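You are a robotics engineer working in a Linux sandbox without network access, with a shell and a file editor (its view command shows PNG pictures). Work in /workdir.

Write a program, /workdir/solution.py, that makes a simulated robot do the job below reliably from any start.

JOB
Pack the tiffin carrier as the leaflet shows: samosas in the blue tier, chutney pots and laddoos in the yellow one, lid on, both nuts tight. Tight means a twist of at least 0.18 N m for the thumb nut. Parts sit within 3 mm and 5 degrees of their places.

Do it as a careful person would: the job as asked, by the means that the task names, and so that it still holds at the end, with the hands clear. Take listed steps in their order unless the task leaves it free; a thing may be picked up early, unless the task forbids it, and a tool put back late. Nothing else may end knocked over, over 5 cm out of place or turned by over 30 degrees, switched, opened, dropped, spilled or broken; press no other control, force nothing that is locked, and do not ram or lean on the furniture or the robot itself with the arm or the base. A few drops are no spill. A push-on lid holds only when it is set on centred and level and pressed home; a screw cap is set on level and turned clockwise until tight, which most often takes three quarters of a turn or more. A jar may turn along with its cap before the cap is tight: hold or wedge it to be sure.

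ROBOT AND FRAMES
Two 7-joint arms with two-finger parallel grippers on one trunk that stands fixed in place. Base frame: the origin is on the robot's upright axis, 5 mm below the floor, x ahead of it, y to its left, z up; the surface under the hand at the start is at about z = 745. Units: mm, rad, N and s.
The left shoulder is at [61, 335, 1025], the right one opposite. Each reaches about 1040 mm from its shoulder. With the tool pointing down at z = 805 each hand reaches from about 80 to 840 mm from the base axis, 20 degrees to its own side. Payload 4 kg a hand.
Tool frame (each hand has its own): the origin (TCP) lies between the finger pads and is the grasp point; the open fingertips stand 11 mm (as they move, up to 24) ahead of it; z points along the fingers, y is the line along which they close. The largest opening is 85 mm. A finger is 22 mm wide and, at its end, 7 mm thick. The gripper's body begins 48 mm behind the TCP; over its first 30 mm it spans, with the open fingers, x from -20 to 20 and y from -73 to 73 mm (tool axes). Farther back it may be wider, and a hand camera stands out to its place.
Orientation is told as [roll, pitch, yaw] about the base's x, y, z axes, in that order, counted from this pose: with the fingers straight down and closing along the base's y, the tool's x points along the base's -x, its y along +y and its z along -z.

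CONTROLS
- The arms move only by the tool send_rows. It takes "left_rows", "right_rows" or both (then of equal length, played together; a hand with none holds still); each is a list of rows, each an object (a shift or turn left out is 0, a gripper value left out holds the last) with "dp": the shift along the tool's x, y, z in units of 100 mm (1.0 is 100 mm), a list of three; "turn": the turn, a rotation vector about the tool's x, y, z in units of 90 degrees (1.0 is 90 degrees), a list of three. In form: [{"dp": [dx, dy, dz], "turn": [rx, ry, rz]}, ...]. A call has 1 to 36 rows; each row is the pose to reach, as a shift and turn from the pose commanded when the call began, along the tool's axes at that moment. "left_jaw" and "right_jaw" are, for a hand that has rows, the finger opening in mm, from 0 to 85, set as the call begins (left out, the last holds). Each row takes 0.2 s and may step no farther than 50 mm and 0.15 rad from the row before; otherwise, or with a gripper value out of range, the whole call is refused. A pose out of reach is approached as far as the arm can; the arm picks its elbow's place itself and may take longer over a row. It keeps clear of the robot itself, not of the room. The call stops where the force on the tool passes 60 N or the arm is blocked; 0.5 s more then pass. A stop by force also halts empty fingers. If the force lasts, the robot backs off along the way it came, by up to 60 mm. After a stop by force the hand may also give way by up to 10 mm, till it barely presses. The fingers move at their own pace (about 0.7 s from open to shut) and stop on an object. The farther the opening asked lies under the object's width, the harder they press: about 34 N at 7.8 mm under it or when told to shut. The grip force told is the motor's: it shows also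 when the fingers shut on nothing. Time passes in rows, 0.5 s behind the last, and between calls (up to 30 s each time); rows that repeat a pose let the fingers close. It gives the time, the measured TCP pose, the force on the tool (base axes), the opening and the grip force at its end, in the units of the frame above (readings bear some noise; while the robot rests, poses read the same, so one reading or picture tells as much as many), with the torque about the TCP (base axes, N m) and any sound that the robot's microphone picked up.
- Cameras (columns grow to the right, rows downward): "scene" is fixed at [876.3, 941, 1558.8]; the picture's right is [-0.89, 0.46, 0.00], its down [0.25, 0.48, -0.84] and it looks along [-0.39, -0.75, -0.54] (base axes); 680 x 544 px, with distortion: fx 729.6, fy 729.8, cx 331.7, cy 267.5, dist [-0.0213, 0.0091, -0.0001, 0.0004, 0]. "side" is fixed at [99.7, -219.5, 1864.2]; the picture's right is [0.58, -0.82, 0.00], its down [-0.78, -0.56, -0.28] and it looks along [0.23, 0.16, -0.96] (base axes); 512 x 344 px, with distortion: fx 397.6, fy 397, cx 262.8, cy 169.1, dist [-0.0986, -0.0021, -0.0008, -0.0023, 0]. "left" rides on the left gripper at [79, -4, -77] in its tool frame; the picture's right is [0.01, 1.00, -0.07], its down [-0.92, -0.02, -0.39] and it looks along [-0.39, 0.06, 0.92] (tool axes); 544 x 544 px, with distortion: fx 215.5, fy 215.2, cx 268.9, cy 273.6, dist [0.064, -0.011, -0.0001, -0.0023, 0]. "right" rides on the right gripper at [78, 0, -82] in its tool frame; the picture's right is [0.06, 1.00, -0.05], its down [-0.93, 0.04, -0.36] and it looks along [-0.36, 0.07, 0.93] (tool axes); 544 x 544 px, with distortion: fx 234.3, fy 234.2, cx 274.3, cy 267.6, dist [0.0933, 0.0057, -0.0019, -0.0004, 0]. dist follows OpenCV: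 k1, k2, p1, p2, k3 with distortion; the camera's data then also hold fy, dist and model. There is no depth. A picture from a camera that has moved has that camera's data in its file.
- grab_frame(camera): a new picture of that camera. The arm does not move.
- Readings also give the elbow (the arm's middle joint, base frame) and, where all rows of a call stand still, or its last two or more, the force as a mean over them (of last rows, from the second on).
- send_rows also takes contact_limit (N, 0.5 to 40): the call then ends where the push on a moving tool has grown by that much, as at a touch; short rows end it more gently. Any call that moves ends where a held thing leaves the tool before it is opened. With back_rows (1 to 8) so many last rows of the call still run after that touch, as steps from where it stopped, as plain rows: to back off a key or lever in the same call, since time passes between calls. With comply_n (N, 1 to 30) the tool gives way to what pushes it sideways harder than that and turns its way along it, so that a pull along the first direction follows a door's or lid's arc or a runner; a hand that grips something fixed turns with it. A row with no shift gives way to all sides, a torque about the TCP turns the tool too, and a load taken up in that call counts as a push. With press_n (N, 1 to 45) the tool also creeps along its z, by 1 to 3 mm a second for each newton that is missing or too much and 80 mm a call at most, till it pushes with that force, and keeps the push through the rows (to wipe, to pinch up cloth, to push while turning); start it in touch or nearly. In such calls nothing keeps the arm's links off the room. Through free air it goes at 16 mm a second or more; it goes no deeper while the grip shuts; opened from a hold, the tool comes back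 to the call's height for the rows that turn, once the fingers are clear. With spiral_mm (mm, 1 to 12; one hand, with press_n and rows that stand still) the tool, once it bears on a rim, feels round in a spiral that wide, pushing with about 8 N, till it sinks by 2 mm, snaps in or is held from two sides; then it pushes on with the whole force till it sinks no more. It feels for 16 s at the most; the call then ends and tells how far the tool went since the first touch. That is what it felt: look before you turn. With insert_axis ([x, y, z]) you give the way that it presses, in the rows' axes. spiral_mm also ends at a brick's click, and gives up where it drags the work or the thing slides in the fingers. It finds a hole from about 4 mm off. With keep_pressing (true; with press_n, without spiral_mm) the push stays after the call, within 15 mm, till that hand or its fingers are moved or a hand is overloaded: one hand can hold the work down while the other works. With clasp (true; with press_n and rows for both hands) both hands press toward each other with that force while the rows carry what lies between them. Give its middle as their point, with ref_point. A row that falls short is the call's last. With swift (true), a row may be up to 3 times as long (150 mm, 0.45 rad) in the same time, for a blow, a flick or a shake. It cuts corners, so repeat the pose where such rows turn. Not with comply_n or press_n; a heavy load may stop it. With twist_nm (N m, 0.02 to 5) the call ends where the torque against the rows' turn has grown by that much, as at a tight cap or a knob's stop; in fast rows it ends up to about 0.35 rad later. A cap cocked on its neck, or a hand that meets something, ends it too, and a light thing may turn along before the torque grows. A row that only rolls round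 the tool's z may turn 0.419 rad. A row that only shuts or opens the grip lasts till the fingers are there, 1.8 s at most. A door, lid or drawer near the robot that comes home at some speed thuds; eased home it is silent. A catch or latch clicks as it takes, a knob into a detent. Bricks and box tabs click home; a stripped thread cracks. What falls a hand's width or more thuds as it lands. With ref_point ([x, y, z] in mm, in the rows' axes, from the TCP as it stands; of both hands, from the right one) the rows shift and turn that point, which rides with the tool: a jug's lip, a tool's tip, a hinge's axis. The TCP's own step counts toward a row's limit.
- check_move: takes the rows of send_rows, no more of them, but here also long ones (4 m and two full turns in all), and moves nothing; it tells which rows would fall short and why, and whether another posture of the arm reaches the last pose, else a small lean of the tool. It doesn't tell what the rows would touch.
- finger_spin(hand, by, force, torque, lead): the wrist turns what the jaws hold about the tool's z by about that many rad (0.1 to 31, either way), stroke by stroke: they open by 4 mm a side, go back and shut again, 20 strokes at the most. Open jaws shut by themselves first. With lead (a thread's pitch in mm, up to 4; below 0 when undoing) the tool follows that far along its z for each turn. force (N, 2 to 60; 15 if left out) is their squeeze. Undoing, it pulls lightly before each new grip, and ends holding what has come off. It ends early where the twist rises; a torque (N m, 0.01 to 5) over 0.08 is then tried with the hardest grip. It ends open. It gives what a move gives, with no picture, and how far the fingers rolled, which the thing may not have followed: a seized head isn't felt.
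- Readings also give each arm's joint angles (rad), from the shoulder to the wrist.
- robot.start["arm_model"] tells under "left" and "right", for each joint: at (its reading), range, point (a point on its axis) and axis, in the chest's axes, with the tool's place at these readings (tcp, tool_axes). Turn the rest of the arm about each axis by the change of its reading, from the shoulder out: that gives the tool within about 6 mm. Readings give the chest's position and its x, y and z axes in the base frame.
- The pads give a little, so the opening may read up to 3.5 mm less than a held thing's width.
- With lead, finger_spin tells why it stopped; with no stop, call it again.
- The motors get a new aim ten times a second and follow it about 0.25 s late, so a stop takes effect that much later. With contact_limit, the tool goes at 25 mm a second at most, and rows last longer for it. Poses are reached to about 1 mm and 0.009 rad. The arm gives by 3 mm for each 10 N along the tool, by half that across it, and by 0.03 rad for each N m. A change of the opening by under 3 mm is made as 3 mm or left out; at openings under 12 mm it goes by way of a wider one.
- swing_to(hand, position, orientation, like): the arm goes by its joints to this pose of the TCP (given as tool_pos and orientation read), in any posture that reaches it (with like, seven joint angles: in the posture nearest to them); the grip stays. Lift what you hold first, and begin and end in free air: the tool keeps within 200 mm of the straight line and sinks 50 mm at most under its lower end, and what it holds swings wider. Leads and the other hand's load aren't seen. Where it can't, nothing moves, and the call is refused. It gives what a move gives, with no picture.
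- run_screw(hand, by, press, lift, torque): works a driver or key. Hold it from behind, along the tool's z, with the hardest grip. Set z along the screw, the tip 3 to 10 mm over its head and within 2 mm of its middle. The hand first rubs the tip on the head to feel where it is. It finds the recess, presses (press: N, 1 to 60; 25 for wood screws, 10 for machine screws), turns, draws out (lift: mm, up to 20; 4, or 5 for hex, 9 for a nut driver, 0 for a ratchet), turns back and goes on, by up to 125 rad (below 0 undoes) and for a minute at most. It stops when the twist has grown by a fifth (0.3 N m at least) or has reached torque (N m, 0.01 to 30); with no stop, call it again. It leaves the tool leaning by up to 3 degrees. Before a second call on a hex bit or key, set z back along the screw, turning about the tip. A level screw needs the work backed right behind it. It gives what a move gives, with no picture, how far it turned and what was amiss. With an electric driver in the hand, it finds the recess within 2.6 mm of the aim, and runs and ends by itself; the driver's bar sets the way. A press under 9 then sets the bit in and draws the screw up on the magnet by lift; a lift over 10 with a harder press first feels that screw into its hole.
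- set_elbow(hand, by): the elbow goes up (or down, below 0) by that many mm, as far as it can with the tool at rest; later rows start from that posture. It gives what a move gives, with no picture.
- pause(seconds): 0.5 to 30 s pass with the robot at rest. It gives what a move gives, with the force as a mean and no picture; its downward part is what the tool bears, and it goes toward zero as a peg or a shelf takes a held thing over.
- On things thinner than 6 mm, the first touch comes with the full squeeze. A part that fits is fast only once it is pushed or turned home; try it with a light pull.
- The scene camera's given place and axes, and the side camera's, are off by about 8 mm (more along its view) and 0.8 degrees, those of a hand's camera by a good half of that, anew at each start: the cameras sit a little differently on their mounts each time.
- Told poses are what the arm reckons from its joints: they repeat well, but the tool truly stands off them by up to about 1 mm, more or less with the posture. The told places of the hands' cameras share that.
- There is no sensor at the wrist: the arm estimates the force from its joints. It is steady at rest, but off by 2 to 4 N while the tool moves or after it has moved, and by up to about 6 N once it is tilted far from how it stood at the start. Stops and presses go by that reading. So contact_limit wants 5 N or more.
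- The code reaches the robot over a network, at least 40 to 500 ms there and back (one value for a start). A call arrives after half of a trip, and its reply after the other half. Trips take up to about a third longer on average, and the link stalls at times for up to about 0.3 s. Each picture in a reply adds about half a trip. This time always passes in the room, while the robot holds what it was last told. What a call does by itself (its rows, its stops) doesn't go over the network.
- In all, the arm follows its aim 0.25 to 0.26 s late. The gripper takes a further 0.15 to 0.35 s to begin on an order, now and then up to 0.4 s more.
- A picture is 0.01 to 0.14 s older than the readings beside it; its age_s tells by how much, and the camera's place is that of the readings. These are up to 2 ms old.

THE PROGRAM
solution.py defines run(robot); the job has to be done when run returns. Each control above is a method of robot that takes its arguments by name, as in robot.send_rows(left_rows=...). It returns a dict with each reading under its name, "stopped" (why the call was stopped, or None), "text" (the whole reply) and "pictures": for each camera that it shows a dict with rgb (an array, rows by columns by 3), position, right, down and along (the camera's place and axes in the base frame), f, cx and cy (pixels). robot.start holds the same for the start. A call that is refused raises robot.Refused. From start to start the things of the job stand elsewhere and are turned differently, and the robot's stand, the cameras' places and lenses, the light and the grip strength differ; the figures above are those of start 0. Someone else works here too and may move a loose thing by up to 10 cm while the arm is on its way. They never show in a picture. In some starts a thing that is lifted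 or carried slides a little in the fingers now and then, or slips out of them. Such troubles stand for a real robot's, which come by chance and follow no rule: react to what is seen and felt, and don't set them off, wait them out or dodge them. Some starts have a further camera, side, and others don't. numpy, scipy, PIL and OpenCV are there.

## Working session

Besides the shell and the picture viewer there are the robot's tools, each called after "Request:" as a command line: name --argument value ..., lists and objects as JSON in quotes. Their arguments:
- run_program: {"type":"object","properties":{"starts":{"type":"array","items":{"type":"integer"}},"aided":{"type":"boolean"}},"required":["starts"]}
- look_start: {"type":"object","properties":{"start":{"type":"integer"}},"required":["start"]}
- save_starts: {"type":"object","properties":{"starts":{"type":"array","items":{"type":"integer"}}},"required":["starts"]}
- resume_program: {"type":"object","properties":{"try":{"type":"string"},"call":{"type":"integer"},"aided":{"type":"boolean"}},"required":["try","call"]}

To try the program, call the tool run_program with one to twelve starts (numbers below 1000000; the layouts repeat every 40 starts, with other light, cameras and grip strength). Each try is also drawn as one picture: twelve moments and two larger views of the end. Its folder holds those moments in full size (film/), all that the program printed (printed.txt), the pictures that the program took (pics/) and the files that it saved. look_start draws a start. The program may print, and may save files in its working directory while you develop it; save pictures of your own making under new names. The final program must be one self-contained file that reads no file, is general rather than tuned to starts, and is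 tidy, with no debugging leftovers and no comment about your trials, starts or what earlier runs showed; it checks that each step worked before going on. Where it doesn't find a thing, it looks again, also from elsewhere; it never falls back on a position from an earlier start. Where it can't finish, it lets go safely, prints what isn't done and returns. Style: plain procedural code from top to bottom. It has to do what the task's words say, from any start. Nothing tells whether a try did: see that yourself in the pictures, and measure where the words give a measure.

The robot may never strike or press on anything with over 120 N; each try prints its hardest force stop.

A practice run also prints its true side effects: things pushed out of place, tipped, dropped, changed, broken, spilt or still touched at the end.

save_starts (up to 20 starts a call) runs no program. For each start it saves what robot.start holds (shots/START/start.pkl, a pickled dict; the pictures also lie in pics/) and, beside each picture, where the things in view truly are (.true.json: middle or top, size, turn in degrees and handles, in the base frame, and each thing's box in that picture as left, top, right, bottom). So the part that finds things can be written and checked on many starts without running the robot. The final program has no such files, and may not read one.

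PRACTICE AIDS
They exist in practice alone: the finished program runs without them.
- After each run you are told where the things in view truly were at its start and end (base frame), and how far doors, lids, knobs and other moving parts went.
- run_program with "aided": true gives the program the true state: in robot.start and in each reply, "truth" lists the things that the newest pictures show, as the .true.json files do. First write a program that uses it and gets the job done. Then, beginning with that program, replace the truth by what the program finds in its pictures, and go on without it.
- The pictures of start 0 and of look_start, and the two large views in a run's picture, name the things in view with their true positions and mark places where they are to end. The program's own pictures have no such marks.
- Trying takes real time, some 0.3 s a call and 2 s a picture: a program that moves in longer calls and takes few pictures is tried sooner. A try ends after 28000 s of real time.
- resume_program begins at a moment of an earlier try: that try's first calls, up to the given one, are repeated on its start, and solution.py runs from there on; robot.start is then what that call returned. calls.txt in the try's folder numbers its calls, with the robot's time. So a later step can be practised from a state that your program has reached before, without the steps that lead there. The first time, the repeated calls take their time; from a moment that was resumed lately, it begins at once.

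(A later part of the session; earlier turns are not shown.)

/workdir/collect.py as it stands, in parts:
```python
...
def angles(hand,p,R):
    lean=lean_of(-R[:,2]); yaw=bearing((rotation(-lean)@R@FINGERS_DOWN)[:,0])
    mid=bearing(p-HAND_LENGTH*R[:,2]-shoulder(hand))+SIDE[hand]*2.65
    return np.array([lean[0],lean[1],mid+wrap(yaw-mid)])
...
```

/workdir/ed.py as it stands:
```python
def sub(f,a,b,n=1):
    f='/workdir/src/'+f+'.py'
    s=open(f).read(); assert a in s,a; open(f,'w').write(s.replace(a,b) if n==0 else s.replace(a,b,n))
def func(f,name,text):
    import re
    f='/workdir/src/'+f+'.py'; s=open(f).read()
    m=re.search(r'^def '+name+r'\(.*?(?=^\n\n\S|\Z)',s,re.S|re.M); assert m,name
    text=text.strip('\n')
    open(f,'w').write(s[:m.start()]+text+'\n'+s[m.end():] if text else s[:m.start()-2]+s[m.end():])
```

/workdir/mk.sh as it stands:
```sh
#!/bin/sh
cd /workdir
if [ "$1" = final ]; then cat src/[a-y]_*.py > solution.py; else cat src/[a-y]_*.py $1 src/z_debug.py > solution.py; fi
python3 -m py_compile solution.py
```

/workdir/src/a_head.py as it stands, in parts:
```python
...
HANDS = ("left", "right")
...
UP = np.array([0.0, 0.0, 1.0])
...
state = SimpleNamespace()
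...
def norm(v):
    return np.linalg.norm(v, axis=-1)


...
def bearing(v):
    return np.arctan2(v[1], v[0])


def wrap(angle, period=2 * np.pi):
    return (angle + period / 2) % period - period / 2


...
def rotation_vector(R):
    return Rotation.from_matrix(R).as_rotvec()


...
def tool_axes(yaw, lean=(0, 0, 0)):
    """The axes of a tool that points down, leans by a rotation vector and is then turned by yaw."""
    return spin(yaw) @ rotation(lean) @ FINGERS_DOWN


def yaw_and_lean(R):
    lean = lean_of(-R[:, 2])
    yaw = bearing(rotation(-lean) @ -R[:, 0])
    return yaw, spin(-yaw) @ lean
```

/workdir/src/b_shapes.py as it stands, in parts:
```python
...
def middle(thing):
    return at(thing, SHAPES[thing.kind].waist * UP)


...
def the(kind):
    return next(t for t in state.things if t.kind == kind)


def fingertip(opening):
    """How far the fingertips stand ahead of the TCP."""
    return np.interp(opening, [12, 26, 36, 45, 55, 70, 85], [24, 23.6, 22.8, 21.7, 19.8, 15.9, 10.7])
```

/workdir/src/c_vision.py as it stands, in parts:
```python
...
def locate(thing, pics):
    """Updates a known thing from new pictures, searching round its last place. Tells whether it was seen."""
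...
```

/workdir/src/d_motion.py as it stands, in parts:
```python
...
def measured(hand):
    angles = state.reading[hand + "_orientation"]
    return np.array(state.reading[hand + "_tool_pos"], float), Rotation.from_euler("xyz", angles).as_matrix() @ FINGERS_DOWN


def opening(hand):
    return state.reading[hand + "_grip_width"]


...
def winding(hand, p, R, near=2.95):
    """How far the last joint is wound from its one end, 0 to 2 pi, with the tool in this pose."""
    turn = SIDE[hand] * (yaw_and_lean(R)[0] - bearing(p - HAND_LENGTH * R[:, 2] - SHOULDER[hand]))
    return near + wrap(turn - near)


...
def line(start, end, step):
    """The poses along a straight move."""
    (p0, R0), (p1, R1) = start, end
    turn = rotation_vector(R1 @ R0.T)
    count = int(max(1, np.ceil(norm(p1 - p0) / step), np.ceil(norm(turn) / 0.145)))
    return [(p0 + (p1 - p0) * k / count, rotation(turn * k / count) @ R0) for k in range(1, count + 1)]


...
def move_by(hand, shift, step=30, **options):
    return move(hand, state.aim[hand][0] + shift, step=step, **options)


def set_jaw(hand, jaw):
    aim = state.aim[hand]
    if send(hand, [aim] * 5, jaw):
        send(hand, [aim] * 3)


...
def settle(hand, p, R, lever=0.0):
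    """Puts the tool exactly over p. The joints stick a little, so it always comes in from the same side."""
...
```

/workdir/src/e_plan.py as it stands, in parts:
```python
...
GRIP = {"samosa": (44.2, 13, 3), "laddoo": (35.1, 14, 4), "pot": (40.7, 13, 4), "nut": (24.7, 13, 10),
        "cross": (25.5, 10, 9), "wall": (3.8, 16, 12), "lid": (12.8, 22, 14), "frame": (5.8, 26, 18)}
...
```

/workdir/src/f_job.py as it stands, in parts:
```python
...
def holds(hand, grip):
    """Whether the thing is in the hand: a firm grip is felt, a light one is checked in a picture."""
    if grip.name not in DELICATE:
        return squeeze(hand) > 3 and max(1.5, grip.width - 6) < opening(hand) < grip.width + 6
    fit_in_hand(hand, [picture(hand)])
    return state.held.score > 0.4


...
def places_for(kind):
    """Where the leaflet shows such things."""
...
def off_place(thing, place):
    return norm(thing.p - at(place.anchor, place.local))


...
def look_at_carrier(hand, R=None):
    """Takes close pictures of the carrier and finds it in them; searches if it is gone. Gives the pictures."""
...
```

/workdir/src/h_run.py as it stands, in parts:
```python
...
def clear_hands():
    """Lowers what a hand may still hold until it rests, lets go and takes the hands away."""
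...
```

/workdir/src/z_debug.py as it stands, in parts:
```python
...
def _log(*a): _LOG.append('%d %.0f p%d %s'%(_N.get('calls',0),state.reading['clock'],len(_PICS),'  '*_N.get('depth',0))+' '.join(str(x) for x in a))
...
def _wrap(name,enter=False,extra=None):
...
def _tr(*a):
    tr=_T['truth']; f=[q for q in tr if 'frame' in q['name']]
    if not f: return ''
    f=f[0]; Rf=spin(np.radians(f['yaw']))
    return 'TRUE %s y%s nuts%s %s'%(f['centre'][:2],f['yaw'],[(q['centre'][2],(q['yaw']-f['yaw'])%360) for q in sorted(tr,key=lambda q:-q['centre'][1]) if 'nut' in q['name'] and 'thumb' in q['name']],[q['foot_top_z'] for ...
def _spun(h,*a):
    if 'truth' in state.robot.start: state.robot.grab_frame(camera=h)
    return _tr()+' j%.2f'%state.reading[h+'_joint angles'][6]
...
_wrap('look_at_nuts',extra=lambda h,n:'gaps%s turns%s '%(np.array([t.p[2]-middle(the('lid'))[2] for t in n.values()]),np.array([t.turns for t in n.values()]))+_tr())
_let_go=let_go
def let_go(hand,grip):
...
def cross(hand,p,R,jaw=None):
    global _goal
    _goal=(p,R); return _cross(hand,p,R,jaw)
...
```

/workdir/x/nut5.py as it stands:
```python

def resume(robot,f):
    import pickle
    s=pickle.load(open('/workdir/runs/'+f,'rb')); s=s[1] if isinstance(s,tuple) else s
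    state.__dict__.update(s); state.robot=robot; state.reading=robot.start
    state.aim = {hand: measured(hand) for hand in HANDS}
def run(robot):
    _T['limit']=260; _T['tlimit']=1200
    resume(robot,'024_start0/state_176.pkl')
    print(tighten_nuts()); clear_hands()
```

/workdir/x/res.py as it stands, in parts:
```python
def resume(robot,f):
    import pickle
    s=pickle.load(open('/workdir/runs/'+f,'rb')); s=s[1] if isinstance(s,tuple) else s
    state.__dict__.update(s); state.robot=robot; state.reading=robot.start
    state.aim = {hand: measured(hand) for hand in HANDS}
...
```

Request:
run_program --starts '[2,3,12,13,17,1]' --aided true

```text
start 2: the program ran to its end; ended at 1947 s after 1028 calls; force stops 0; side effects: none; picture: runs/031_start2/film.png
truly, at the start (base frame, mm): tiffin frame middle [555.0, -103.0, 794.0], turned -95.0 degrees; blue tier middle [599.0, 239.0, 761.0], turned -109.0 degrees; yellow tier middle [584.0, -441.0, 761.0], turned 33.0 degrees; samosa middle [415.0, 59.0, 752.0], turned 168.0 degrees; samosa middle [430.0, -44.0, 752.0], turned -15.0 degrees; samosa middle [388.0, -141.0, 752.0], turned 13.0 degrees; samosa middle [405.0, -240.0, 752.0], turned -170.0 degrees; chutney pot middle [525.0, 65.0, 757.0], turned -158.0 degrees; laddoo middle [596.0, 58.0, 757.0], turned -153.0 degrees; chutney pot middle [392.0, 243.0, 757.0], turned -88.0 degrees; laddoo middle [449.0, 317.0, 750.0], turned -165.0 degrees; tiffin lid middle [360.0, -409.0, 761.0], turned -111.0 degrees; thumb nut middle [374.0, 120.0, 748.0], turned 138.0 degrees; thumb nut middle [629.0, -166.0, 748.0], turned 99.0 degrees; grey pastry board middle [479.0, -118.0, 737.0], turned -91.0 degrees
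truly, at the end (base frame, mm): tiffin frame middle [546.0, -86.0, 794.0], turned -97.0 degrees; blue tier middle [546.0, -86.0, 769.0], turned -97.0 degrees; yellow tier middle [545.0, -86.0, 809.0], turned 83.0 degrees; samosa middle [565.0, -119.0, 763.0], turned 101.0 degrees; samosa middle [573.0, -56.0, 763.0], turned 70.0 degrees; samosa middle [512.0, -108.0, 763.0], turned 8.0 degrees; samosa middle [518.0, -57.0, 763.0], turned 160.0 degrees; chutney pot middle [572.0, -119.0, 808.0], turned -165.0 degrees; laddoo middle [506.0, -116.0, 808.0], turned 172.0 degrees; chutney pot middle [518.0, -52.0, 808.0], turned -110.0 degrees; laddoo middle [574.0, -47.0, 808.0], turned 22.0 degrees; tiffin lid middle [546.0, -86.0, 848.0], turned -97.0 degrees; thumb nut middle [556.0, -1.0, 841.0], turned -7.0 degrees; thumb nut middle [536.0, -172.0, 841.0], turned -19.0 degrees; grey pastry board middle [479.0, -118.0, 737.0], turned -91.0 degrees
The tiffin carrier is packed and both nuts are tight.
cpu 45 {'set_down': 3, 'settle': 22, 'look_round': 2, 'pick_up!': 1, 'fit_in_hand!': 1, 'unwind': 1, 'put_into_carrier!': 1}

start 3: the program ran to its end; ended at 582 s after 351 calls; force stops 0; side effects: none; picture: runs/031_start3/film.png
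truly, at the start (base frame, mm): tiffin frame middle [524.0, -133.0, 811.0], turned -93.0 degrees; blue tier middle [531.0, -395.0, 777.0], turned 58.0 degrees; yellow tier middle [361.0, -394.0, 777.0], turned 88.0 degrees; samosa middle [663.0, -64.0, 767.0], turned -83.0 degrees; samosa middle [399.0, -98.0, 767.0], turned 158.0 degrees; samosa middle [348.0, -218.0, 767.0], turned -109.0 degrees; samosa middle [653.0, -249.0, 761.0], turned 1.0 degrees; chutney pot middle [358.0, 120.0, 773.0], turned -138.0 degrees; laddoo middle [421.0, 14.0, 773.0], turned 110.0 degrees; chutney pot middle [418.0, 264.0, 773.0], turned -171.0 degrees; laddoo middle [448.0, 164.0, 773.0], turned 95.0 degrees; tiffin lid middle [568.0, 116.0, 777.0], turned 140.0 degrees; thumb nut middle [567.0, -1.0, 764.0], turned -66.0 degrees; thumb nut middle [635.0, -156.0, 764.0], turned 144.0 degrees; grey pastry board middle [474.0, -118.0, 753.0], turned -95.0 degrees; tiffin carrier leaflet middle [831.0, -109.0, 878.0], turned -90.0 degrees
truly, at the end (base frame, mm): tiffin frame middle [516.0, -111.0, 811.0], turned -93.0 degrees; blue tier middle [517.0, -112.0, 785.0], turned 87.0 degrees; yellow tier middle [515.0, -110.0, 827.0], turned 87.0 degrees; samosa middle [487.0, -86.0, 779.0], turned 163.0 degrees; samosa middle [539.0, -145.0, 779.0], turned 102.0 degrees; samosa middle [549.0, -88.0, 779.0], turned -170.0 degrees; samosa middle [484.0, -134.0, 779.0], turned 12.0 degrees; chutney pot middle [358.0, 120.0, 773.0], turned -138.0 degrees; laddoo middle [421.0, 14.0, 773.0], turned 110.0 degrees; chutney pot middle [418.0, 264.0, 773.0], turned -171.0 degrees; laddoo middle [448.0, 164.0, 773.0], turned 95.0 degrees; tiffin lid middle [568.0, 116.0, 777.0], turned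 140.0 degrees; thumb nut middle [567.0, -1.0, 764.0], turned -66.0 degrees; thumb nut middle [635.0, -156.0, 764.0], turned 144.0 degrees; grey pastry board middle [474.0, -118.0, 753.0], turned -95.0 degrees
Not done: the yellow tier on the blue one; the chutney pots in the yellow tier; the laddoos in the yellow tier; the lid on; both nuts tight
cpu 70 {'set_down': 2, 'settle': 6, 'pick_up!': 1, 'feel_in!': 1, 'look_round': 1, 'locate!': 4, 'put_into_carrier!': 1, 'locate_carrier!': 3, 'search!': 1, 'pack!': 1}

start 12: the program ran to its end; ended at 2388 s after 1146 calls; force stops 0; side effects: none; picture: runs/031_start12/film.png
truly, at the start (base frame, mm): tiffin frame middle [490.0, -196.0, 809.0], turned -82.0 degrees; blue tier middle [338.0, -438.0, 775.0], turned 68.0 degrees; yellow tier middle [551.0, 113.0, 775.0], turned 38.0 degrees; samosa middle [342.0, -37.0, 766.0], turned -87.0 degrees; samosa middle [335.0, -111.0, 766.0], turned 5.0 degrees; samosa middle [324.0, -209.0, 766.0], turned 35.0 degrees; samosa middle [332.0, -306.0, 766.0], turned -172.0 degrees; chutney pot middle [337.0, 52.0, 771.0], turned -11.0 degrees; laddoo middle [341.0, 258.0, 763.0], turned -53.0 degrees; chutney pot middle [353.0, 112.0, 771.0], turned -48.0 degrees; laddoo middle [423.0, 133.0, 771.0], turned -28.0 degrees; tiffin lid middle [619.0, -494.0, 775.0], turned 9.0 degrees; thumb nut middle [275.0, -109.0, 762.0], turned -53.0 degrees; thumb nut middle [639.0, -120.0, 755.0], turned 142.0 degrees; grey pastry board middle [446.0, -177.0, 751.0], turned -89.0 degrees
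truly, at the end (base frame, mm): tiffin frame middle [387.0, -214.0, 809.0], turned -17.0 degrees; blue tier middle [387.0, -213.0, 783.0], turned 163.0 degrees; yellow tier middle [386.0, -214.0, 824.0], turned 163.0 degrees; samosa middle [411.0, -246.0, 777.0], turned -35.0 degrees; samosa middle [360.0, -169.0, 777.0], turned 33.0 degrees; samosa middle [421.0, -185.0, 777.0], turned 59.0 degrees; samosa middle [350.0, -235.0, 777.0], turned -122.0 degrees; chutney pot middle [347.0, -234.0, 824.0], turned -56.0 degrees; laddoo middle [358.0, -165.0, 823.0], turned -40.0 degrees; chutney pot middle [425.0, -192.0, 823.0], turned -20.0 degrees; laddoo middle [401.0, -247.0, 823.0], turned -17.0 degrees; tiffin lid middle [387.0, -213.0, 864.0], turned 163.0 degrees; thumb nut middle [303.0, -188.0, 858.0], turned -26.0 degrees; thumb nut middle [472.0, -240.0, 857.0], turned -166.0 degrees; grey pastry board middle [446.0, -177.0, 751.0], turned -89.0 degrees
The tiffin carrier is packed and both nuts are tight.
cpu 43 {'set_down': 1, 'fit_in_hand!': 1, 'settle': 24, 'pick_up!': 7, 'unwind': 1, 'search': 1}

start 13: the program ran to its end; ended at 1823 s after 1020 calls; force stops 0; side effects: none; picture: runs/031_start13/film.png
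truly, at the start (base frame, mm): tiffin frame middle [489.0, -157.0, 804.0], turned -93.0 degrees; blue tier middle [561.0, 82.0, 771.0], turned -66.0 degrees; yellow tier middle [561.0, -506.0, 771.0], turned 173.0 degrees; samosa middle [341.0, -48.0, 761.0], turned -149.0 degrees; samosa middle [315.0, -120.0, 761.0], turned 77.0 degrees; samosa middle [632.0, -99.0, 761.0], turned -112.0 degrees; samosa middle [339.0, -293.0, 761.0], turned -113.0 degrees; chutney pot middle [345.0, 43.0, 766.0], turned -168.0 degrees; laddoo middle [446.0, 37.0, 766.0], turned 121.0 degrees; chutney pot middle [462.0, 232.0, 762.0], turned 136.0 degrees; laddoo middle [302.0, 205.0, 766.0], turned -151.0 degrees; tiffin lid middle [369.0, -431.0, 770.0], turned 103.0 degrees; thumb nut middle [383.0, 178.0, 758.0], turned -65.0 degrees; thumb nut middle [617.0, -273.0, 758.0], turned 152.0 degrees; grey pastry board middle [460.0, -171.0, 747.0], turned -90.0 degrees; tiffin carrier leaflet middle [803.0, -158.0, 874.0], turned -86.0 degrees
truly, at the end (base frame, mm): tiffin frame middle [494.0, -179.0, 804.0], turned -127.0 degrees; blue tier middle [494.0, -179.0, 778.0], turned -127.0 degrees; yellow tier middle [494.0, -179.0, 818.0], turned -127.0 degrees; samosa middle [501.0, -227.0, 773.0], turned -172.0 degrees; samosa middle [533.0, -166.0, 773.0], turned 38.0 degrees; samosa middle [456.0, -190.0, 773.0], turned -141.0 degrees; samosa middle [493.0, -139.0, 773.0], turned -111.0 degrees; chutney pot middle [501.0, -223.0, 818.0], turned 126.0 degrees; laddoo middle [450.0, -188.0, 818.0], turned 85.0 degrees; chutney pot middle [487.0, -136.0, 818.0], turned 25.0 degrees; laddoo middle [534.0, -171.0, 817.0], turned 173.0 degrees; tiffin lid middle [494.0, -180.0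, 858.0], turned 53.0 degrees; thumb nut middle [442.0, -249.0, 851.0], turned -1.0 degrees; thumb nut middle [546.0, -110.0, 851.0], turned -125.0 degrees; grey pastry board middle [460.0, -171.0, 747.0], turned -90.0 degrees
The tiffin carrier is packed and both nuts are tight.
cpu 37 {'settle': 21, 'set_down': 1, 'locate!': 1}

start 17: the program ran to its end; ended at 2798 s after 1556 calls; force stops 0; side effects: none; picture: runs/031_start17/film.png
truly, at the start (base frame, mm): tiffin frame middle [648.0, -176.0, 812.0], turned -74.0 degrees; blue tier middle [734.0, -450.0, 778.0], turned 71.0 degrees; yellow tier middle [545.0, -439.0, 778.0], turned 61.0 degrees; samosa middle [564.0, -7.0, 768.0], turned 45.0 degrees; samosa middle [479.0, -76.0, 768.0], turned 160.0 degrees; samosa middle [478.0, 41.0, 768.0], turned 19.0 degrees; samosa middle [479.0, -234.0, 768.0], turned 34.0 degrees; chutney pot middle [555.0, 237.0, 771.0], turned -130.0 degrees; laddoo middle [763.0, -57.0, 773.0], turned 126.0 degrees; chutney pot middle [434.0, 210.0, 774.0], turned 26.0 degrees; laddoo middle [513.0, 179.0, 773.0], turned 64.0 degrees; tiffin lid middle [673.0, 105.0, 777.0], turned 54.0 degrees; thumb nut middle [779.0, -194.0, 765.0], turned 176.0 degrees; thumb nut middle [589.0, -314.0, 765.0], turned -4.0 degrees; grey pastry board middle [607.0, -165.0, 754.0], turned -83.0 degrees
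truly, at the end (base frame, mm): tiffin frame middle [512.0, -134.0, 812.0], turned -49.0 degrees; blue tier middle [513.0, -134.0, 786.0], turned 131.0 degrees; yellow tier middle [511.0, -134.0, 827.0], turned 132.0 degrees; samosa middle [554.0, -144.0, 780.0], turned 147.0 degrees; samosa middle [515.0, -175.0, 780.0], turned -65.0 degrees; samosa middle [521.0, -92.0, 780.0], turned -124.0 degrees; samosa middle [473.0, -125.0, 780.0], turned -34.0 degrees; chutney pot middle [466.0, -131.0, 827.0], turned -86.0 degrees; laddoo middle [509.0, -179.0, 827.0], turned 47.0 degrees; chutney pot middle [557.0, -137.0, 826.0], turned 23.0 degrees; laddoo middle [514.0, -89.0, 826.0], turned 75.0 degrees; tiffin lid middle [512.0, -134.0, 868.0], turned 132.0 degrees; thumb nut middle [453.0, -67.0, 862.0], turned -111.0 degrees; thumb nut middle [571.0, -201.0, 860.0], turned -147.0 degrees
The tiffin carrier is packed and both nuts are tight.
cpu 44 {'set_down': 6, 'fit_in_hand!': 2, 'settle': 21, 'unwind': 1}

start 1: the program ran to its end; ended at 541 s after 371 calls; force stops 0; side effects: none; picture: runs/031_start1/film.png
truly, at the start (base frame, mm): tiffin frame middle [645.0, -99.0, 811.0], turned -85.0 degrees; blue tier middle [700.0, -450.0, 777.0], turned -176.0 degrees; yellow tier middle [670.0, 224.0, 777.0], turned -4.0 degrees; samosa middle [466.0, 78.0, 767.0], turned -121.0 degrees; samosa middle [487.0, -37.0, 767.0], turned -140.0 degrees; samosa middle [471.0, -124.0, 767.0], turned 28.0 degrees; samosa middle [470.0, -216.0, 767.0], turned -141.0 degrees; chutney pot middle [554.0, 135.0, 772.0], turned -83.0 degrees; laddoo middle [526.0, 326.0, 765.0], turned 171.0 degrees; chutney pot middle [431.0, 180.0, 772.0],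 turned -36.0 degrees; laddoo middle [428.0, 276.0, 772.0], turned -144.0 degrees; tiffin lid middle [478.0, -338.0, 776.0], turned -159.0 degrees; thumb nut middle [527.0, 48.0, 763.0], turned 72.0 degrees; thumb nut middle [751.0, -81.0, 763.0], turned -89.0 degrees; grey pastry board middle [591.0, -88.0, 752.0], turned -90.0 degrees
truly, at the end (base frame, mm): tiffin frame middle [588.0, -34.0, 811.0], turned -85.0 degrees; blue tier middle [588.0, -33.0, 785.0], turned -86.0 degrees; yellow tier middle [670.0, 224.0, 777.0], turned -4.0 degrees; samosa middle [620.0, 5.0, 779.0], turned -40.0 degrees; samosa middle [561.0, -48.0, 786.0], turned 179.0 degrees; samosa middle [615.0, -63.0, 779.0], turned 109.0 degrees; samosa middle [554.0, -9.0, 779.0], turned 172.0 degrees; chutney pot middle [554.0, 135.0, 772.0], turned -83.0 degrees; laddoo middle [526.0, 326.0, 765.0], turned 171.0 degrees; chutney pot middle [431.0, 180.0, 772.0], turned -36.0 degrees; laddoo middle [428.0, 276.0, 772.0], turned -144.0 degrees; tiffin lid middle [478.0, -338.0, 776.0], turned -159.0 degrees; thumb nut middle [527.0, 48.0, 763.0], turned 72.0 degrees; thumb nut middle [751.0, -81.0, 763.0], turned -89.0 degrees
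Not done: the samosas in the blue tier; the yellow tier on the blue one; the chutney pots in the yellow tier; the laddoos in the yellow tier; the lid on; both nuts tight
cpu 32 {'set_down': 2, 'settle': 5, 'look_round': 2, 'put_into_carrier!': 2, 'pack!': 1}
```

```bash
cd /workdir; cat > vs.sh <<'E'
#!/bin/sh
for d in runs/$1*; do echo "== $d"; grep -h "SHOW\|Error" $d/log.txt | sed -e 's/^.*SHOW //; s/ \[-\?[0-9.]*, -\?[0-9.]*\]//; s/\. / /g; s/\.\]/]/g; s/  */ /g; s/0\././g' | awk '{k=$1; if(k!=p && k!="end" && k!="ran" && p!="back"){printf "\n"}; if(k==p){$1=""}; printf "%s;",$0; p=k}'; echo; done
E
chmod +x vs.sh; ./vs.sh 031
```

```text
== runs/031_start1

== runs/031_start12

start L.00 R.00 ;ran left L4.30 R.00 ; right L4.30 R5.79;
N0 5.727815829528158;ran left L-1.35 R.06 ;
back L-1.35 R.06 ;R3 L-.88 R.11 ; L-.87 R.12; L-.87 R.13; L-.87 R.13; L.13 R.13; L.13 R.12; L.13 R.12; L.13 R.11; L.13 R.11 MOVED [1 2 1 1 1 0]; L.13 R.11;end L.13 R.11 ;
back L.44 R-.20 MOVED [1 2 2 3 4 2];L3 L.13 R-.89 MOVED [0 2 0 1 3 1]; L.18 R.21 MOVED [3 7 6 2 9 1];end L.18 R.21 ;
back L-.82 R-.79 MOVED [1 1 1 2 3 2];D L-.46 R-.15 MOVED [1 0 1 2 3 1]; L-.45 R-.14;end L-.45 R-.14 ;
back L-.45 R-.14 MOVED [1 1 0 1 2 1];L2 L.19 R-.78 MOVED [1 3 0 1 4 1]; L-.36 R-.08 MOVED [1 3 2 1 7 2];end L-.36 R-.08 ;
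back L-.36 R-.08 ;R2 L-.36 R-.08 ; L-.75 R.31; L-.36 R-.08 MOVED [1 1 0 1 2 0]; L-.36 R-.08; L-.36 R-.08; L-.36 R-.08; L.25 R.31; L-.36 R-.08; L-.36 R-.08; L-.36 R-.08; L-.36 R-.08; L.25 R.31;end L.25 R.31 ;
free L.25 R.31 ;
== runs/031_start13

start L.00 R.00 ;ran left L4.30 R.00 ; right L4.30 R5.73;
N0 5.673477929984779;ran left L-.70 R.06 ;
back L-.70 R.06 ;R3 L-.55 R.10 ; L-.50 R.12; L-.44 R.12; L-.39 R.12; L-.33 R.12; L-.27 R.12; L-.22 R.12; L-.17 R.12; L-.11 R.12; L-.06 R.12;end L-.06 R.12 MOVED [1 1 1 2 1 2];
back L-.39 R-.37 ;D L-.40 R-.40 ; L-.36 R-.36; L-.32 R-.32; L-.28 R-.28; L-.24 R-.24; L-.20 R-.20; L-.16 R-.16; L-.12 R-.12; L-.08 R-.08; L-.04 R-.04; L-.00 R-.00; L.03 R.03;end L.04 R.04 ;
back L.04 R-.54 ;L3 L.07 R-.55 ; L.07 R-.50; L.07 R-.44; L.07 R-.38; L.07 R-.34; L.07 R-.27; L.07 R-.22; L.07 R-.17; L.00 R-.12; L.00 R-.07;end L.01 R-.07 ;
back L-1.00 R-.07 MOVED [1 0 1 1 1 2];R2 L-1.00 R-.07 ; L-.99 R-.07; L.01 R-.07; L.00 R-.07; L.00 R-.07; L.00 R-.07; L.00 R-.07; L.00 R-.07; L.00 R-.07; L.00 R-.07; L.00 R-.07; L.00 R-.07;end L.00 R-.07 ;
back L.01 R-.07 ;L2 L.00 R-.07 ; L.00 R-.07; L.00 R-.07; L.00 R-.07; L.00 R-.07; L.00 R-.07; L.00 R-.07; L.00 R-.07; L.00 R-.07; L.00 R-.07; L.00 R-.07; L.00 R-.07;end L.00 R-.07 ;
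free L.00 R-.07 ;
== runs/031_start17

start L.00 R.00 ;ran left L4.31 R-.00 ; right L4.31 R6.46;
N0 6.351978691019786;ran left L-1.92 R.11 ;
back L-1.91 R.11 ;R3 L-.42 R.12 ; L-.43 R.12; L-.43 R.12; L-.42 R.12; L-.41 R.12; L-.40 R.12; L-.39 R.12; L-.37 R.12; L-.35 R.12; L-.34 R.12;end L-.34 R.12 ;
back L-.35 R-.88 ;D L-.36 R-.89 ; L-.36 R.11; L-.36 R.11; L-.36 R.11; L-.36 R.11; L-.36 R.11; L-.36 R.11; L-.36 R.11; L-.36 R.11; L-.36 R.11; L-.36 R.11; L-.36 R.11;end L-.36 R.11 ;
back L-.36 R-.89 ;L3 L-.36 R-.89 ; L-.36 R-.89; L-.36 R-.89; L-.36 R.11; L-.36 R.11; L-.36 R.11; L-.36 R.11; L-.36 R.11; L-.36 R.11; L-.36 R.11;end L-.36 R.11 ;
back L-.36 R.11 ;R2 L-.36 R.11 ; L-.36 R.11; L-.36 R.11; L-.36 R.11; L-.36 R.11; L-.36 R.11; L-.36 R.11; L-.36 R.11; L-.36 R.11; L-.36 R.11; L-.36 R.11; L-.36 R.11;end L-.36 R.11 ;
back L-.36 R-.89 ;L2 L-.36 R-.89 ; L-.36 R-.89; L-.36 R-.89; L-.36 R.11; L-.36 R.11; L-.36 R.11; L-.36 R.11; L-.36 R.11; L-.36 R.11; L-.36 R.11; L-.36 R.11; L-.36 R.11;end L-.36 R.11 ;
free L-.36 R.11 ;
== runs/031_start2

start L.00 R.00 ;ran left L5.80 R.00 ; right L5.80 R7.34 MOVED [0 1 1 1 1 3];
N0 7.277359208523592;ran left L-.70 R.06 MOVED [ 1 1 1 1 1 12];
back L-.70 R.06 ;R3 L-.55 R.13 ; L-.49 R.13; L-.44 R.13; L-.39 R.13; L-.33 R.13; L-.27 R.13; L-.22 R.13; L-.17 R.13; L-.11 R.13; L-.06 R.13;end L-.06 R.13 ;
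back L-.40 R-.40 ;D L-.40 R-.40 ; L-.36 R-.36; L-.32 R-.32; L-.28 R-.28; L-.24 R-.24; L-.20 R-.20; L-.16 R-.16; L-.12 R-.12; L-.08 R-.08; L-.04 R-.04; L.00 R.00; L.04 R.04;end L.04 R.04 ;
back L.04 R-.55 MOVED [0 1 0 1 3 3];L3 L.05 R-.56 ; L.05 R-.50; L.05 R-.43; L.05 R-.39; L.05 R-.33; L.05 R-.28; L.02 R-.21 MOVED [1 1 1 1 2 2]; L.05 R-.07 MOVED [0 1 1 1 1 2];end L.05 R-.06 ;
back L-.54 R-.06 ;R2 L-.55 R-.00 ; L-.50 R-.01; L-.44 R-.01; L-.38 R-.01; L-.33 R-.01; L-.27 R-.01; L-.22 R-.01; L-.17 R-.01; L-.11 R-.01; L-.06 R-.01; L.00 R-.00; L.05 R-.01;end L.05 R-.01 ;
back L.01 R-.55 ;L2 L.01 R-.55 ; L.01 R-.50; L.01 R-.44; L.01 R-.39; L.01 R-.33; L.01 R-.27; L.01 R-.22 MOVED [0 1 1 1 1 4]; L.01 R-.17; L.01 R-.11; L.01 R-.06; L.01 R.00; L-.00 R.05;end L-.00 R.05 ;
free L-.00 R.05 ;
== runs/031_start3
```

```bash
cd /workdir && cp src/g_nuts.py old/g_nuts_spin.py && cat > src/g_nuts.py <<'E'


# ---------------------------------------------------------------- tightening the nuts

THREAD_PITCH = 1.0
LONG_STROKE, SHORT_STROKE = 2.1, 0.4
SEATING_TWIST = 0.16
TIGHTENING_TWISTS = (0.3, 0.3, 0.3, 0.25, 0.25, 0.21, 0.21)
NUT_OPENING = 37


def nut_gap(nut):
    return nut.p[2] - middle(the("lid"))[2]


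def make_turner(hand, nut):
    """Where a hand stands to turn a nut, and the range in which its camera stays clear of the other hand.

    yaw is the tool's at the start of a stroke, and angle tells how far it has turned clockwise from there.
    """
    p = np.r_[nut.p[:2], middle(the("lid"))[2] + 5 + fingertip(GRIP["nut"][0])] - state.correction[hand][2]
    facing_lid = bearing(the("lid").p - nut.p)
    excess = max(0, winding(hand, p, tool_axes(facing_lid), near=5) - 5.65)
    yaw = facing_lid - excess if hand == "left" else facing_lid + LONG_STROKE
    return SimpleNamespace(hand=hand, p=p, yaw=yaw, stroke=LONG_STROKE - excess, angle=0.0)


def turner_pose(turner, angle):
    return turner.p - THREAD_PITCH * angle / (2 * np.pi) * UP, tool_axes(turner.yaw - angle)


def reach_for_nut(turner):
    """Lowers the open fingers round a nut while the other hand stays where it is. Tells whether they got there."""
    hand = turner.hand
    turner.angle = turner.stroke / 2
    p, R = turner_pose(turner, turner.angle)
    state.resting.discard(hand)
    if not cross(hand, p + 40 * UP, R, NUT_OPENING + 3):
        return False
    settle(hand, p + 24 * UP, R)
    turner.p = turner.p + (state.aim[hand][0] - p) * [1, 1, 0]
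    return not move_by(hand, -24 * UP, step=3, contact_limit=6)


def roll(turners, angles, step, jaw, **options):
    """Sets the jaws, then turns these hands together to these angles. Gives the reason if they were stopped."""
    count = 1 + int(max(abs(angle - t.angle) for t, angle in zip(turners, angles)) / step)
    paths = {t.hand: [state.aim[t.hand]] * 2 + [turner_pose(t, a) for a in np.linspace(t.angle, angle, count + 1)]
             for t, angle in zip(turners, angles)}
    stopped = play(paths, jaw, **options)
    for t in turners:
        t.angle = wrap(t.yaw - yaw_and_lean(state.aim[t.hand][1])[0])
    return stopped


def has_nut(turner):
    return holds(turner.hand, SimpleNamespace(name="nut", width=GRIP["nut"][0] * state.scale))


def run_down(turners):
    """Turns these hands' nuts in step until one bears on the lid. Tells whether one does."""
    stroke = min(t.stroke for t in turners)
    for _ in range(int(10 * 2 * np.pi / stroke)):
        roll(turners, [0.0] * len(turners), 0.38, NUT_OPENING)
        stopped = roll(turners, [stroke] * len(turners), 0.25, 0, twist_nm=SEATING_TWIST)
        if stopped or not all(map(has_nut, turners)):
            return all(map(has_nut, turners))
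    return False


def pull_tight(turners):
    """Runs the nuts down and then tries each one's twist, the other hand steadying the carrier by the other nut.

    The strokes that try the twist are short, since slipping fingers would wander off the nut in long ones. Where the
    pads slip before the full twist, a lower one, still above what the job asks, has to hold. Tells whether both did.
    """
    loose = turners
    for twist in TIGHTENING_TWISTS:
        if not run_down(loose):
            return False
        starts = [0.0 if t.hand == "left" else t.stroke - SHORT_STROKE for t in turners]
        roll(turners, starts, 0.38, NUT_OPENING)
        roll(turners, starts, 0.38, 0)
        if not all(map(has_nut, turners)):
            return False
        loose = [t for t in turners if "twist" not in (roll([t], [t.angle + SHORT_STROKE], 0.04, 0, twist_nm=twist) or "")]
        if not loose:
            return True
    return False


def look_at_nuts(nuts):
    """Finds the carrier and notes which nuts are on their rods. Tells whether both are."""
    lid = the("lid")
    views = [tool_axes(bearing(lid.R[:, 0]) + side * np.pi / 2) for side in (-1, 1)]
    for hand in sorted(HANDS, key=lambda h: h in state.resting):
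        pics = look_at_carrier(hand, min(views, key=lambda R: abs(winding(hand, lid.p, R) - 3.5)))
        for nut in nuts:
            nut.packed = locate(nut, pics) and any(off_place(nut, place) < 9 for place in places_for("nut"))
        if all(nut.packed for nut in nuts):
            return True
    return False


def tighten_nuts():
    """Tightens both nuts at once, a hand on each, since one alone would lever the tiers up. Tells whether they are tight."""
    nuts = sorted((t for t in state.things if t.kind == "nut"), key=lambda t: -t.p[1])
    tight = False
    for attempt in range(5):
        if not look_at_nuts(nuts):
            return False
        tight = tight and max(map(nut_gap, nuts)) < 3
        if tight or attempt == 4:
            break
        turners = [make_turner(hand, nut) for hand, nut in zip(HANDS, nuts)]
        tight = all(map(reach_for_nut, sorted(turners, key=lambda t: t.hand in state.resting))) and pull_tight(turners)
        for hand in HANDS:
            if hand not in state.resting:
                set_jaw(hand, NUT_OPENING + 3)
                move_by(hand, 30 * UP, step=8)
    return tight
E
python3 - <<'E'
from ed import *
func('d_motion','send','''
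def play(paths, jaw=None, **options):
    """Sends each of these hands through its poses, a row for each, in one call. Gives the reason if it was stopped."""
    for hand, poses in paths.items():
        p0, R0 = state.aim[hand]
        options[hand + "_rows"] = [{"dp": ((p - p0) @ R0 / 100).tolist(),
                                    "turn": (rotation_vector(R0.T @ R) / (np.pi / 2)).tolist()} for p, R in poses]
        if jaw is not None:
            options[hand + "_jaw"] = float(np.clip(jaw, 0, 85))
    state.reading = state.robot.send_rows(**options)
    for hand, poses in paths.items():
        state.aim[hand] = measured(hand) if state.reading["stopped"] else poses[-1]
    return state.reading["stopped"]


def send(hand, poses, jaw=None, **options):
    """Sends the tool through any number of poses. Gives the reason if it was stopped."""
    poses = [pose for start, end in zip([state.aim[hand]] + poses, poses) for pose in line(start, end, 49)]
    for first in range(0, len(poses), 36):
        if play({hand: poses[first:first + 36]}, jaw, **options):
            break
    return state.reading["stopped"]
''')
s=open('src/z_debug.py').read()
a=s.index("def _spun"); b=s.index("_let_go=let_go")
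s=s[:a]+'''def _probe(ts,an,step,jaw,**k):
    o=' '.join('%s a%.2f T%.2f F%.0f w%.0f'%(t.hand[0],t.angle,state.reading[t.hand+'_torque'][2],norm(state.reading[t.hand+'_wrist_force']),opening(t.hand)) for t in ts)
    return o+' '+str(k.get('twist_nm',''))
_wrap('roll',extra=_probe); _wrap('reach_for_nut'); _wrap('run_down'); _wrap('pull_tight')
_wrap('look_at_nuts',extra=lambda n:'gaps%s '%(np.array([nut_gap(t) for t in n]))+_tr())
'''+s[b:]
open('src/z_debug.py','w').write(s)
E
sed -i '/^_F0={}/,$d' x/res.py; cat x/res.py > x/nut5.py; cat >> x/nut5.py <<'E'
_r0=roll
def roll(ts,an,step,jaw,**k):
    r=_r0(ts,an,step,jaw,**k)
    if k: state.robot.grab_frame(camera='left'); _log(_tr())
    return r
def run(robot):
    _T['limit']=260; _T['tlimit']=600
    resume(robot,'024_start0/state_176.pkl')
    print(tighten_nuts()); clear_hands()
E
./mk.sh x/nut5.py
cat > nl.sh <<'E'
#!/bin/sh
awk '/>tighten_nuts/{f=1} f' runs/$1*/log.txt | grep -vE 'settle|contact_limit|locate|_jaw|0.38 (37|0) = None' | sed -e "s/\.0\([],) ]\)/\1/g; s/  */ /g; s/^\([0-9]*\) \([0-9]*\) p[0-9]* /\1 \2 /; s/roll \[.\] \[.\]//; s/look_at_nuts.*= True/look/" | cut -c1-${2:-170}
E
```

```text
(no output)
```

Request:
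resume_program --try "024_start0" --call 176 --aided true

```text
start 0: the program ran to its end; ended at 816 s after 261 calls; force stops 0; side effects: none; picture: runs/032_start0/film.png
truly, at the start (base frame, mm): tiffin frame middle [513.0, -122.0, 806.0], turned -82.0 degrees; blue tier middle [537.0, -426.0, 772.0], turned -41.0 degrees; yellow tier middle [366.0, -422.0, 772.0], turned 84.0 degrees; samosa middle [333.0, 4.0, 763.0], turned -77.0 degrees; samosa middle [344.0, -71.0, 763.0], turned -90.0 degrees; samosa middle [323.0, 114.0, 763.0], turned -137.0 degrees; samosa middle [339.0, -248.0, 763.0], turned -57.0 degrees; chutney pot middle [416.0, 216.0, 768.0], turned 120.0 degrees; laddoo middle [334.0, 292.0, 760.0], turned -80.0 degrees; chutney pot middle [316.0, 178.0, 768.0], turned -73.0 degrees; laddoo middle [611.0, -20.0, 768.0], turned 145.0 degrees; tiffin lid middle [548.0, 97.0, 772.0], turned -47.0 degrees; thumb nut middle [411.0, -9.0, 760.0], turned 142.0 degrees; thumb nut middle [371.0, -181.0, 760.0], turned -52.0 degrees; grey pastry board middle [461.0, -151.0, 749.0], turned -89.0 degrees; tiffin carrier leaflet middle [795.0, -168.0, 889.0], turned -90.0 degrees
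truly, at the end (base frame, mm): tiffin frame middle [514.0, -123.0, 806.0], turned -84.0 degrees; blue tier middle [514.0, -123.0, 780.0], turned -84.0 degrees; yellow tier middle [513.0, -123.0, 820.0], turned 96.0 degrees; samosa middle [333.0, 4.0, 763.0], turned -77.0 degrees; samosa middle [344.0, -71.0, 763.0], turned -90.0 degrees; samosa middle [323.0, 114.0, 763.0], turned -137.0 degrees; samosa middle [339.0, -248.0, 763.0], turned -57.0 degrees; chutney pot middle [416.0, 216.0, 768.0], turned 120.0 degrees; laddoo middle [334.0, 292.0, 760.0], turned -80.0 degrees; chutney pot middle [316.0, 178.0, 768.0], turned -73.0 degrees; laddoo middle [611.0, -21.0, 768.0], turned 145.0 degrees; tiffin lid middle [513.0, -123.0, 859.0], turned -84.0 degrees; thumb nut middle [523.0, -208.0, 852.0], turned 46.0 degrees; thumb nut middle [505.0, -37.0, 852.0], turned 81.0 degrees; grey pastry board middle [461.0, -151.0, 749.0], turned -89.0 degrees; tiffin carrier leaflet middle [795.0, -168.0, 889.0], turned -90.0 degrees
e
    data = state.robot.grab_frame(camera=hand)["pictures"][hand]
           ~~~~~~~~~~~~~~~~~~~~~~^^^^^^^^^^^^^
  File "solution.py", line 1786, in f
    if _N.get('calls',0)>_T.get('limit',2200) or state.__dict__.get('reading',s.start)['clock']-s.start['clock']>_T.get('tlimit',4200): raise RuntimeError('LIMIT')
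                                                                                                                                        ^^^^^^^^^^^^^^^^^^^^^^^^^^^
RuntimeError: LIMIT

cpu 2 {'settle': 6, 'pull_tight!': 3}
```

```bash
cd /workdir && ./nl.sh 032 150 | (head -12; echo ...; tail -32); grep twist_nm runs/032*/log.txt | tail -1 | cut -c150-
```

```text
0 290 >tighten_nuts
4 292 look gaps[5.3 6.1] TRUE [513, -122] y-83 nuts[(857, 215), (857, 181)] [[800, 840], [839, 878]]
8 300 reach_for_nut = True 
11 310 reach_for_nut = True 
14 316 TRUE [513, -122] y-83 nuts[(857, 110), (857, 76)] [[800, 840], [839, 878]]
14 316  0.25 0 = stopped in row 12 (right hand): the torque grew by the amount asked; t l a1.84 T0.09 F2 w25 r a1.83 T0.11 F1 w25 0.16
14 316 run_down [2] = True 
18 325 TRUE [513, -122] y-82 nuts[(857, 87), (857, 75)] [[800, 840], [839, 878]]
18 325  0.04 0 = None l a0.40 T0.02 F2 w25 0.3
20 328 TRUE [513, -122] y-82 nuts[(857, 87), (857, 52)] [[800, 840], [839, 878]]
20 328  0.04 0 = None r a2.10 T0.18 F2 w25 0.3
23 336 TRUE [513, -122] y-82 nuts[(856, 326), (856, 291)] [[800, 840], [839, 878]]
...
255 799 pull_tight [2] = False 
Traceback (most recent call last):
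 File "solution.py", line 1801, in run
 try: _run(_Robot(robot))
 ~~~~^^^^^^^^^^^^^^^
 File "solution.py", line 1709, in run
 print(tighten_nuts()); clear_hands()
 ~~~~~~~~~~~~^^
 File "solution.py", line 1743, in g
 try: r=f(*a,**k)
 ~^^^^^^^^
 File "solution.py", line 1631, in tighten_nuts
 if not look_at_nuts(nuts):
 ~~~~~~~~~~~~^^^^^^
 File "solution.py", line 1743, in g
 try: r=f(*a,**k)
 ~^^^^^^^^
 File "solution.py", line 1618, in look_at_nuts
 pics = look_at_carrier(hand, min(views, key=lambda R: abs(winding(hand, lid.p, R) - 3.5)))
 File "solution.py", line 1386, in look_at_carrier
 pics = pictures_of(hand, middle(state.stack[-1]), TWO_VIEWS, R)
 File "solution.py", line 791, in pictures_of
 pics.append(picture(hand))
 ~~~~~~~^^^^^^
 File "solution.py", line 770, in picture
 data = state.robot.grab_frame(camera=hand)["pictures"][hand]
 ~~~~~~~~~~~~~~~~~~~~~~^^^^^^^^^^^^^
 File "solution.py", line 1786, in f
 if _N.get('calls',0)>_T.get('limit',2200) or state.__dict__.get('reading',s.start)['clock']-s.start['clock']>_T.get('tlimit',4200): raise RuntimeErro
 ^^^^^^^^^^^^^^^^^^^^^^^^^^^
RuntimeError: LIMIT

d): the torque grew by the amount asked; the commanded pose is now the measured one
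```

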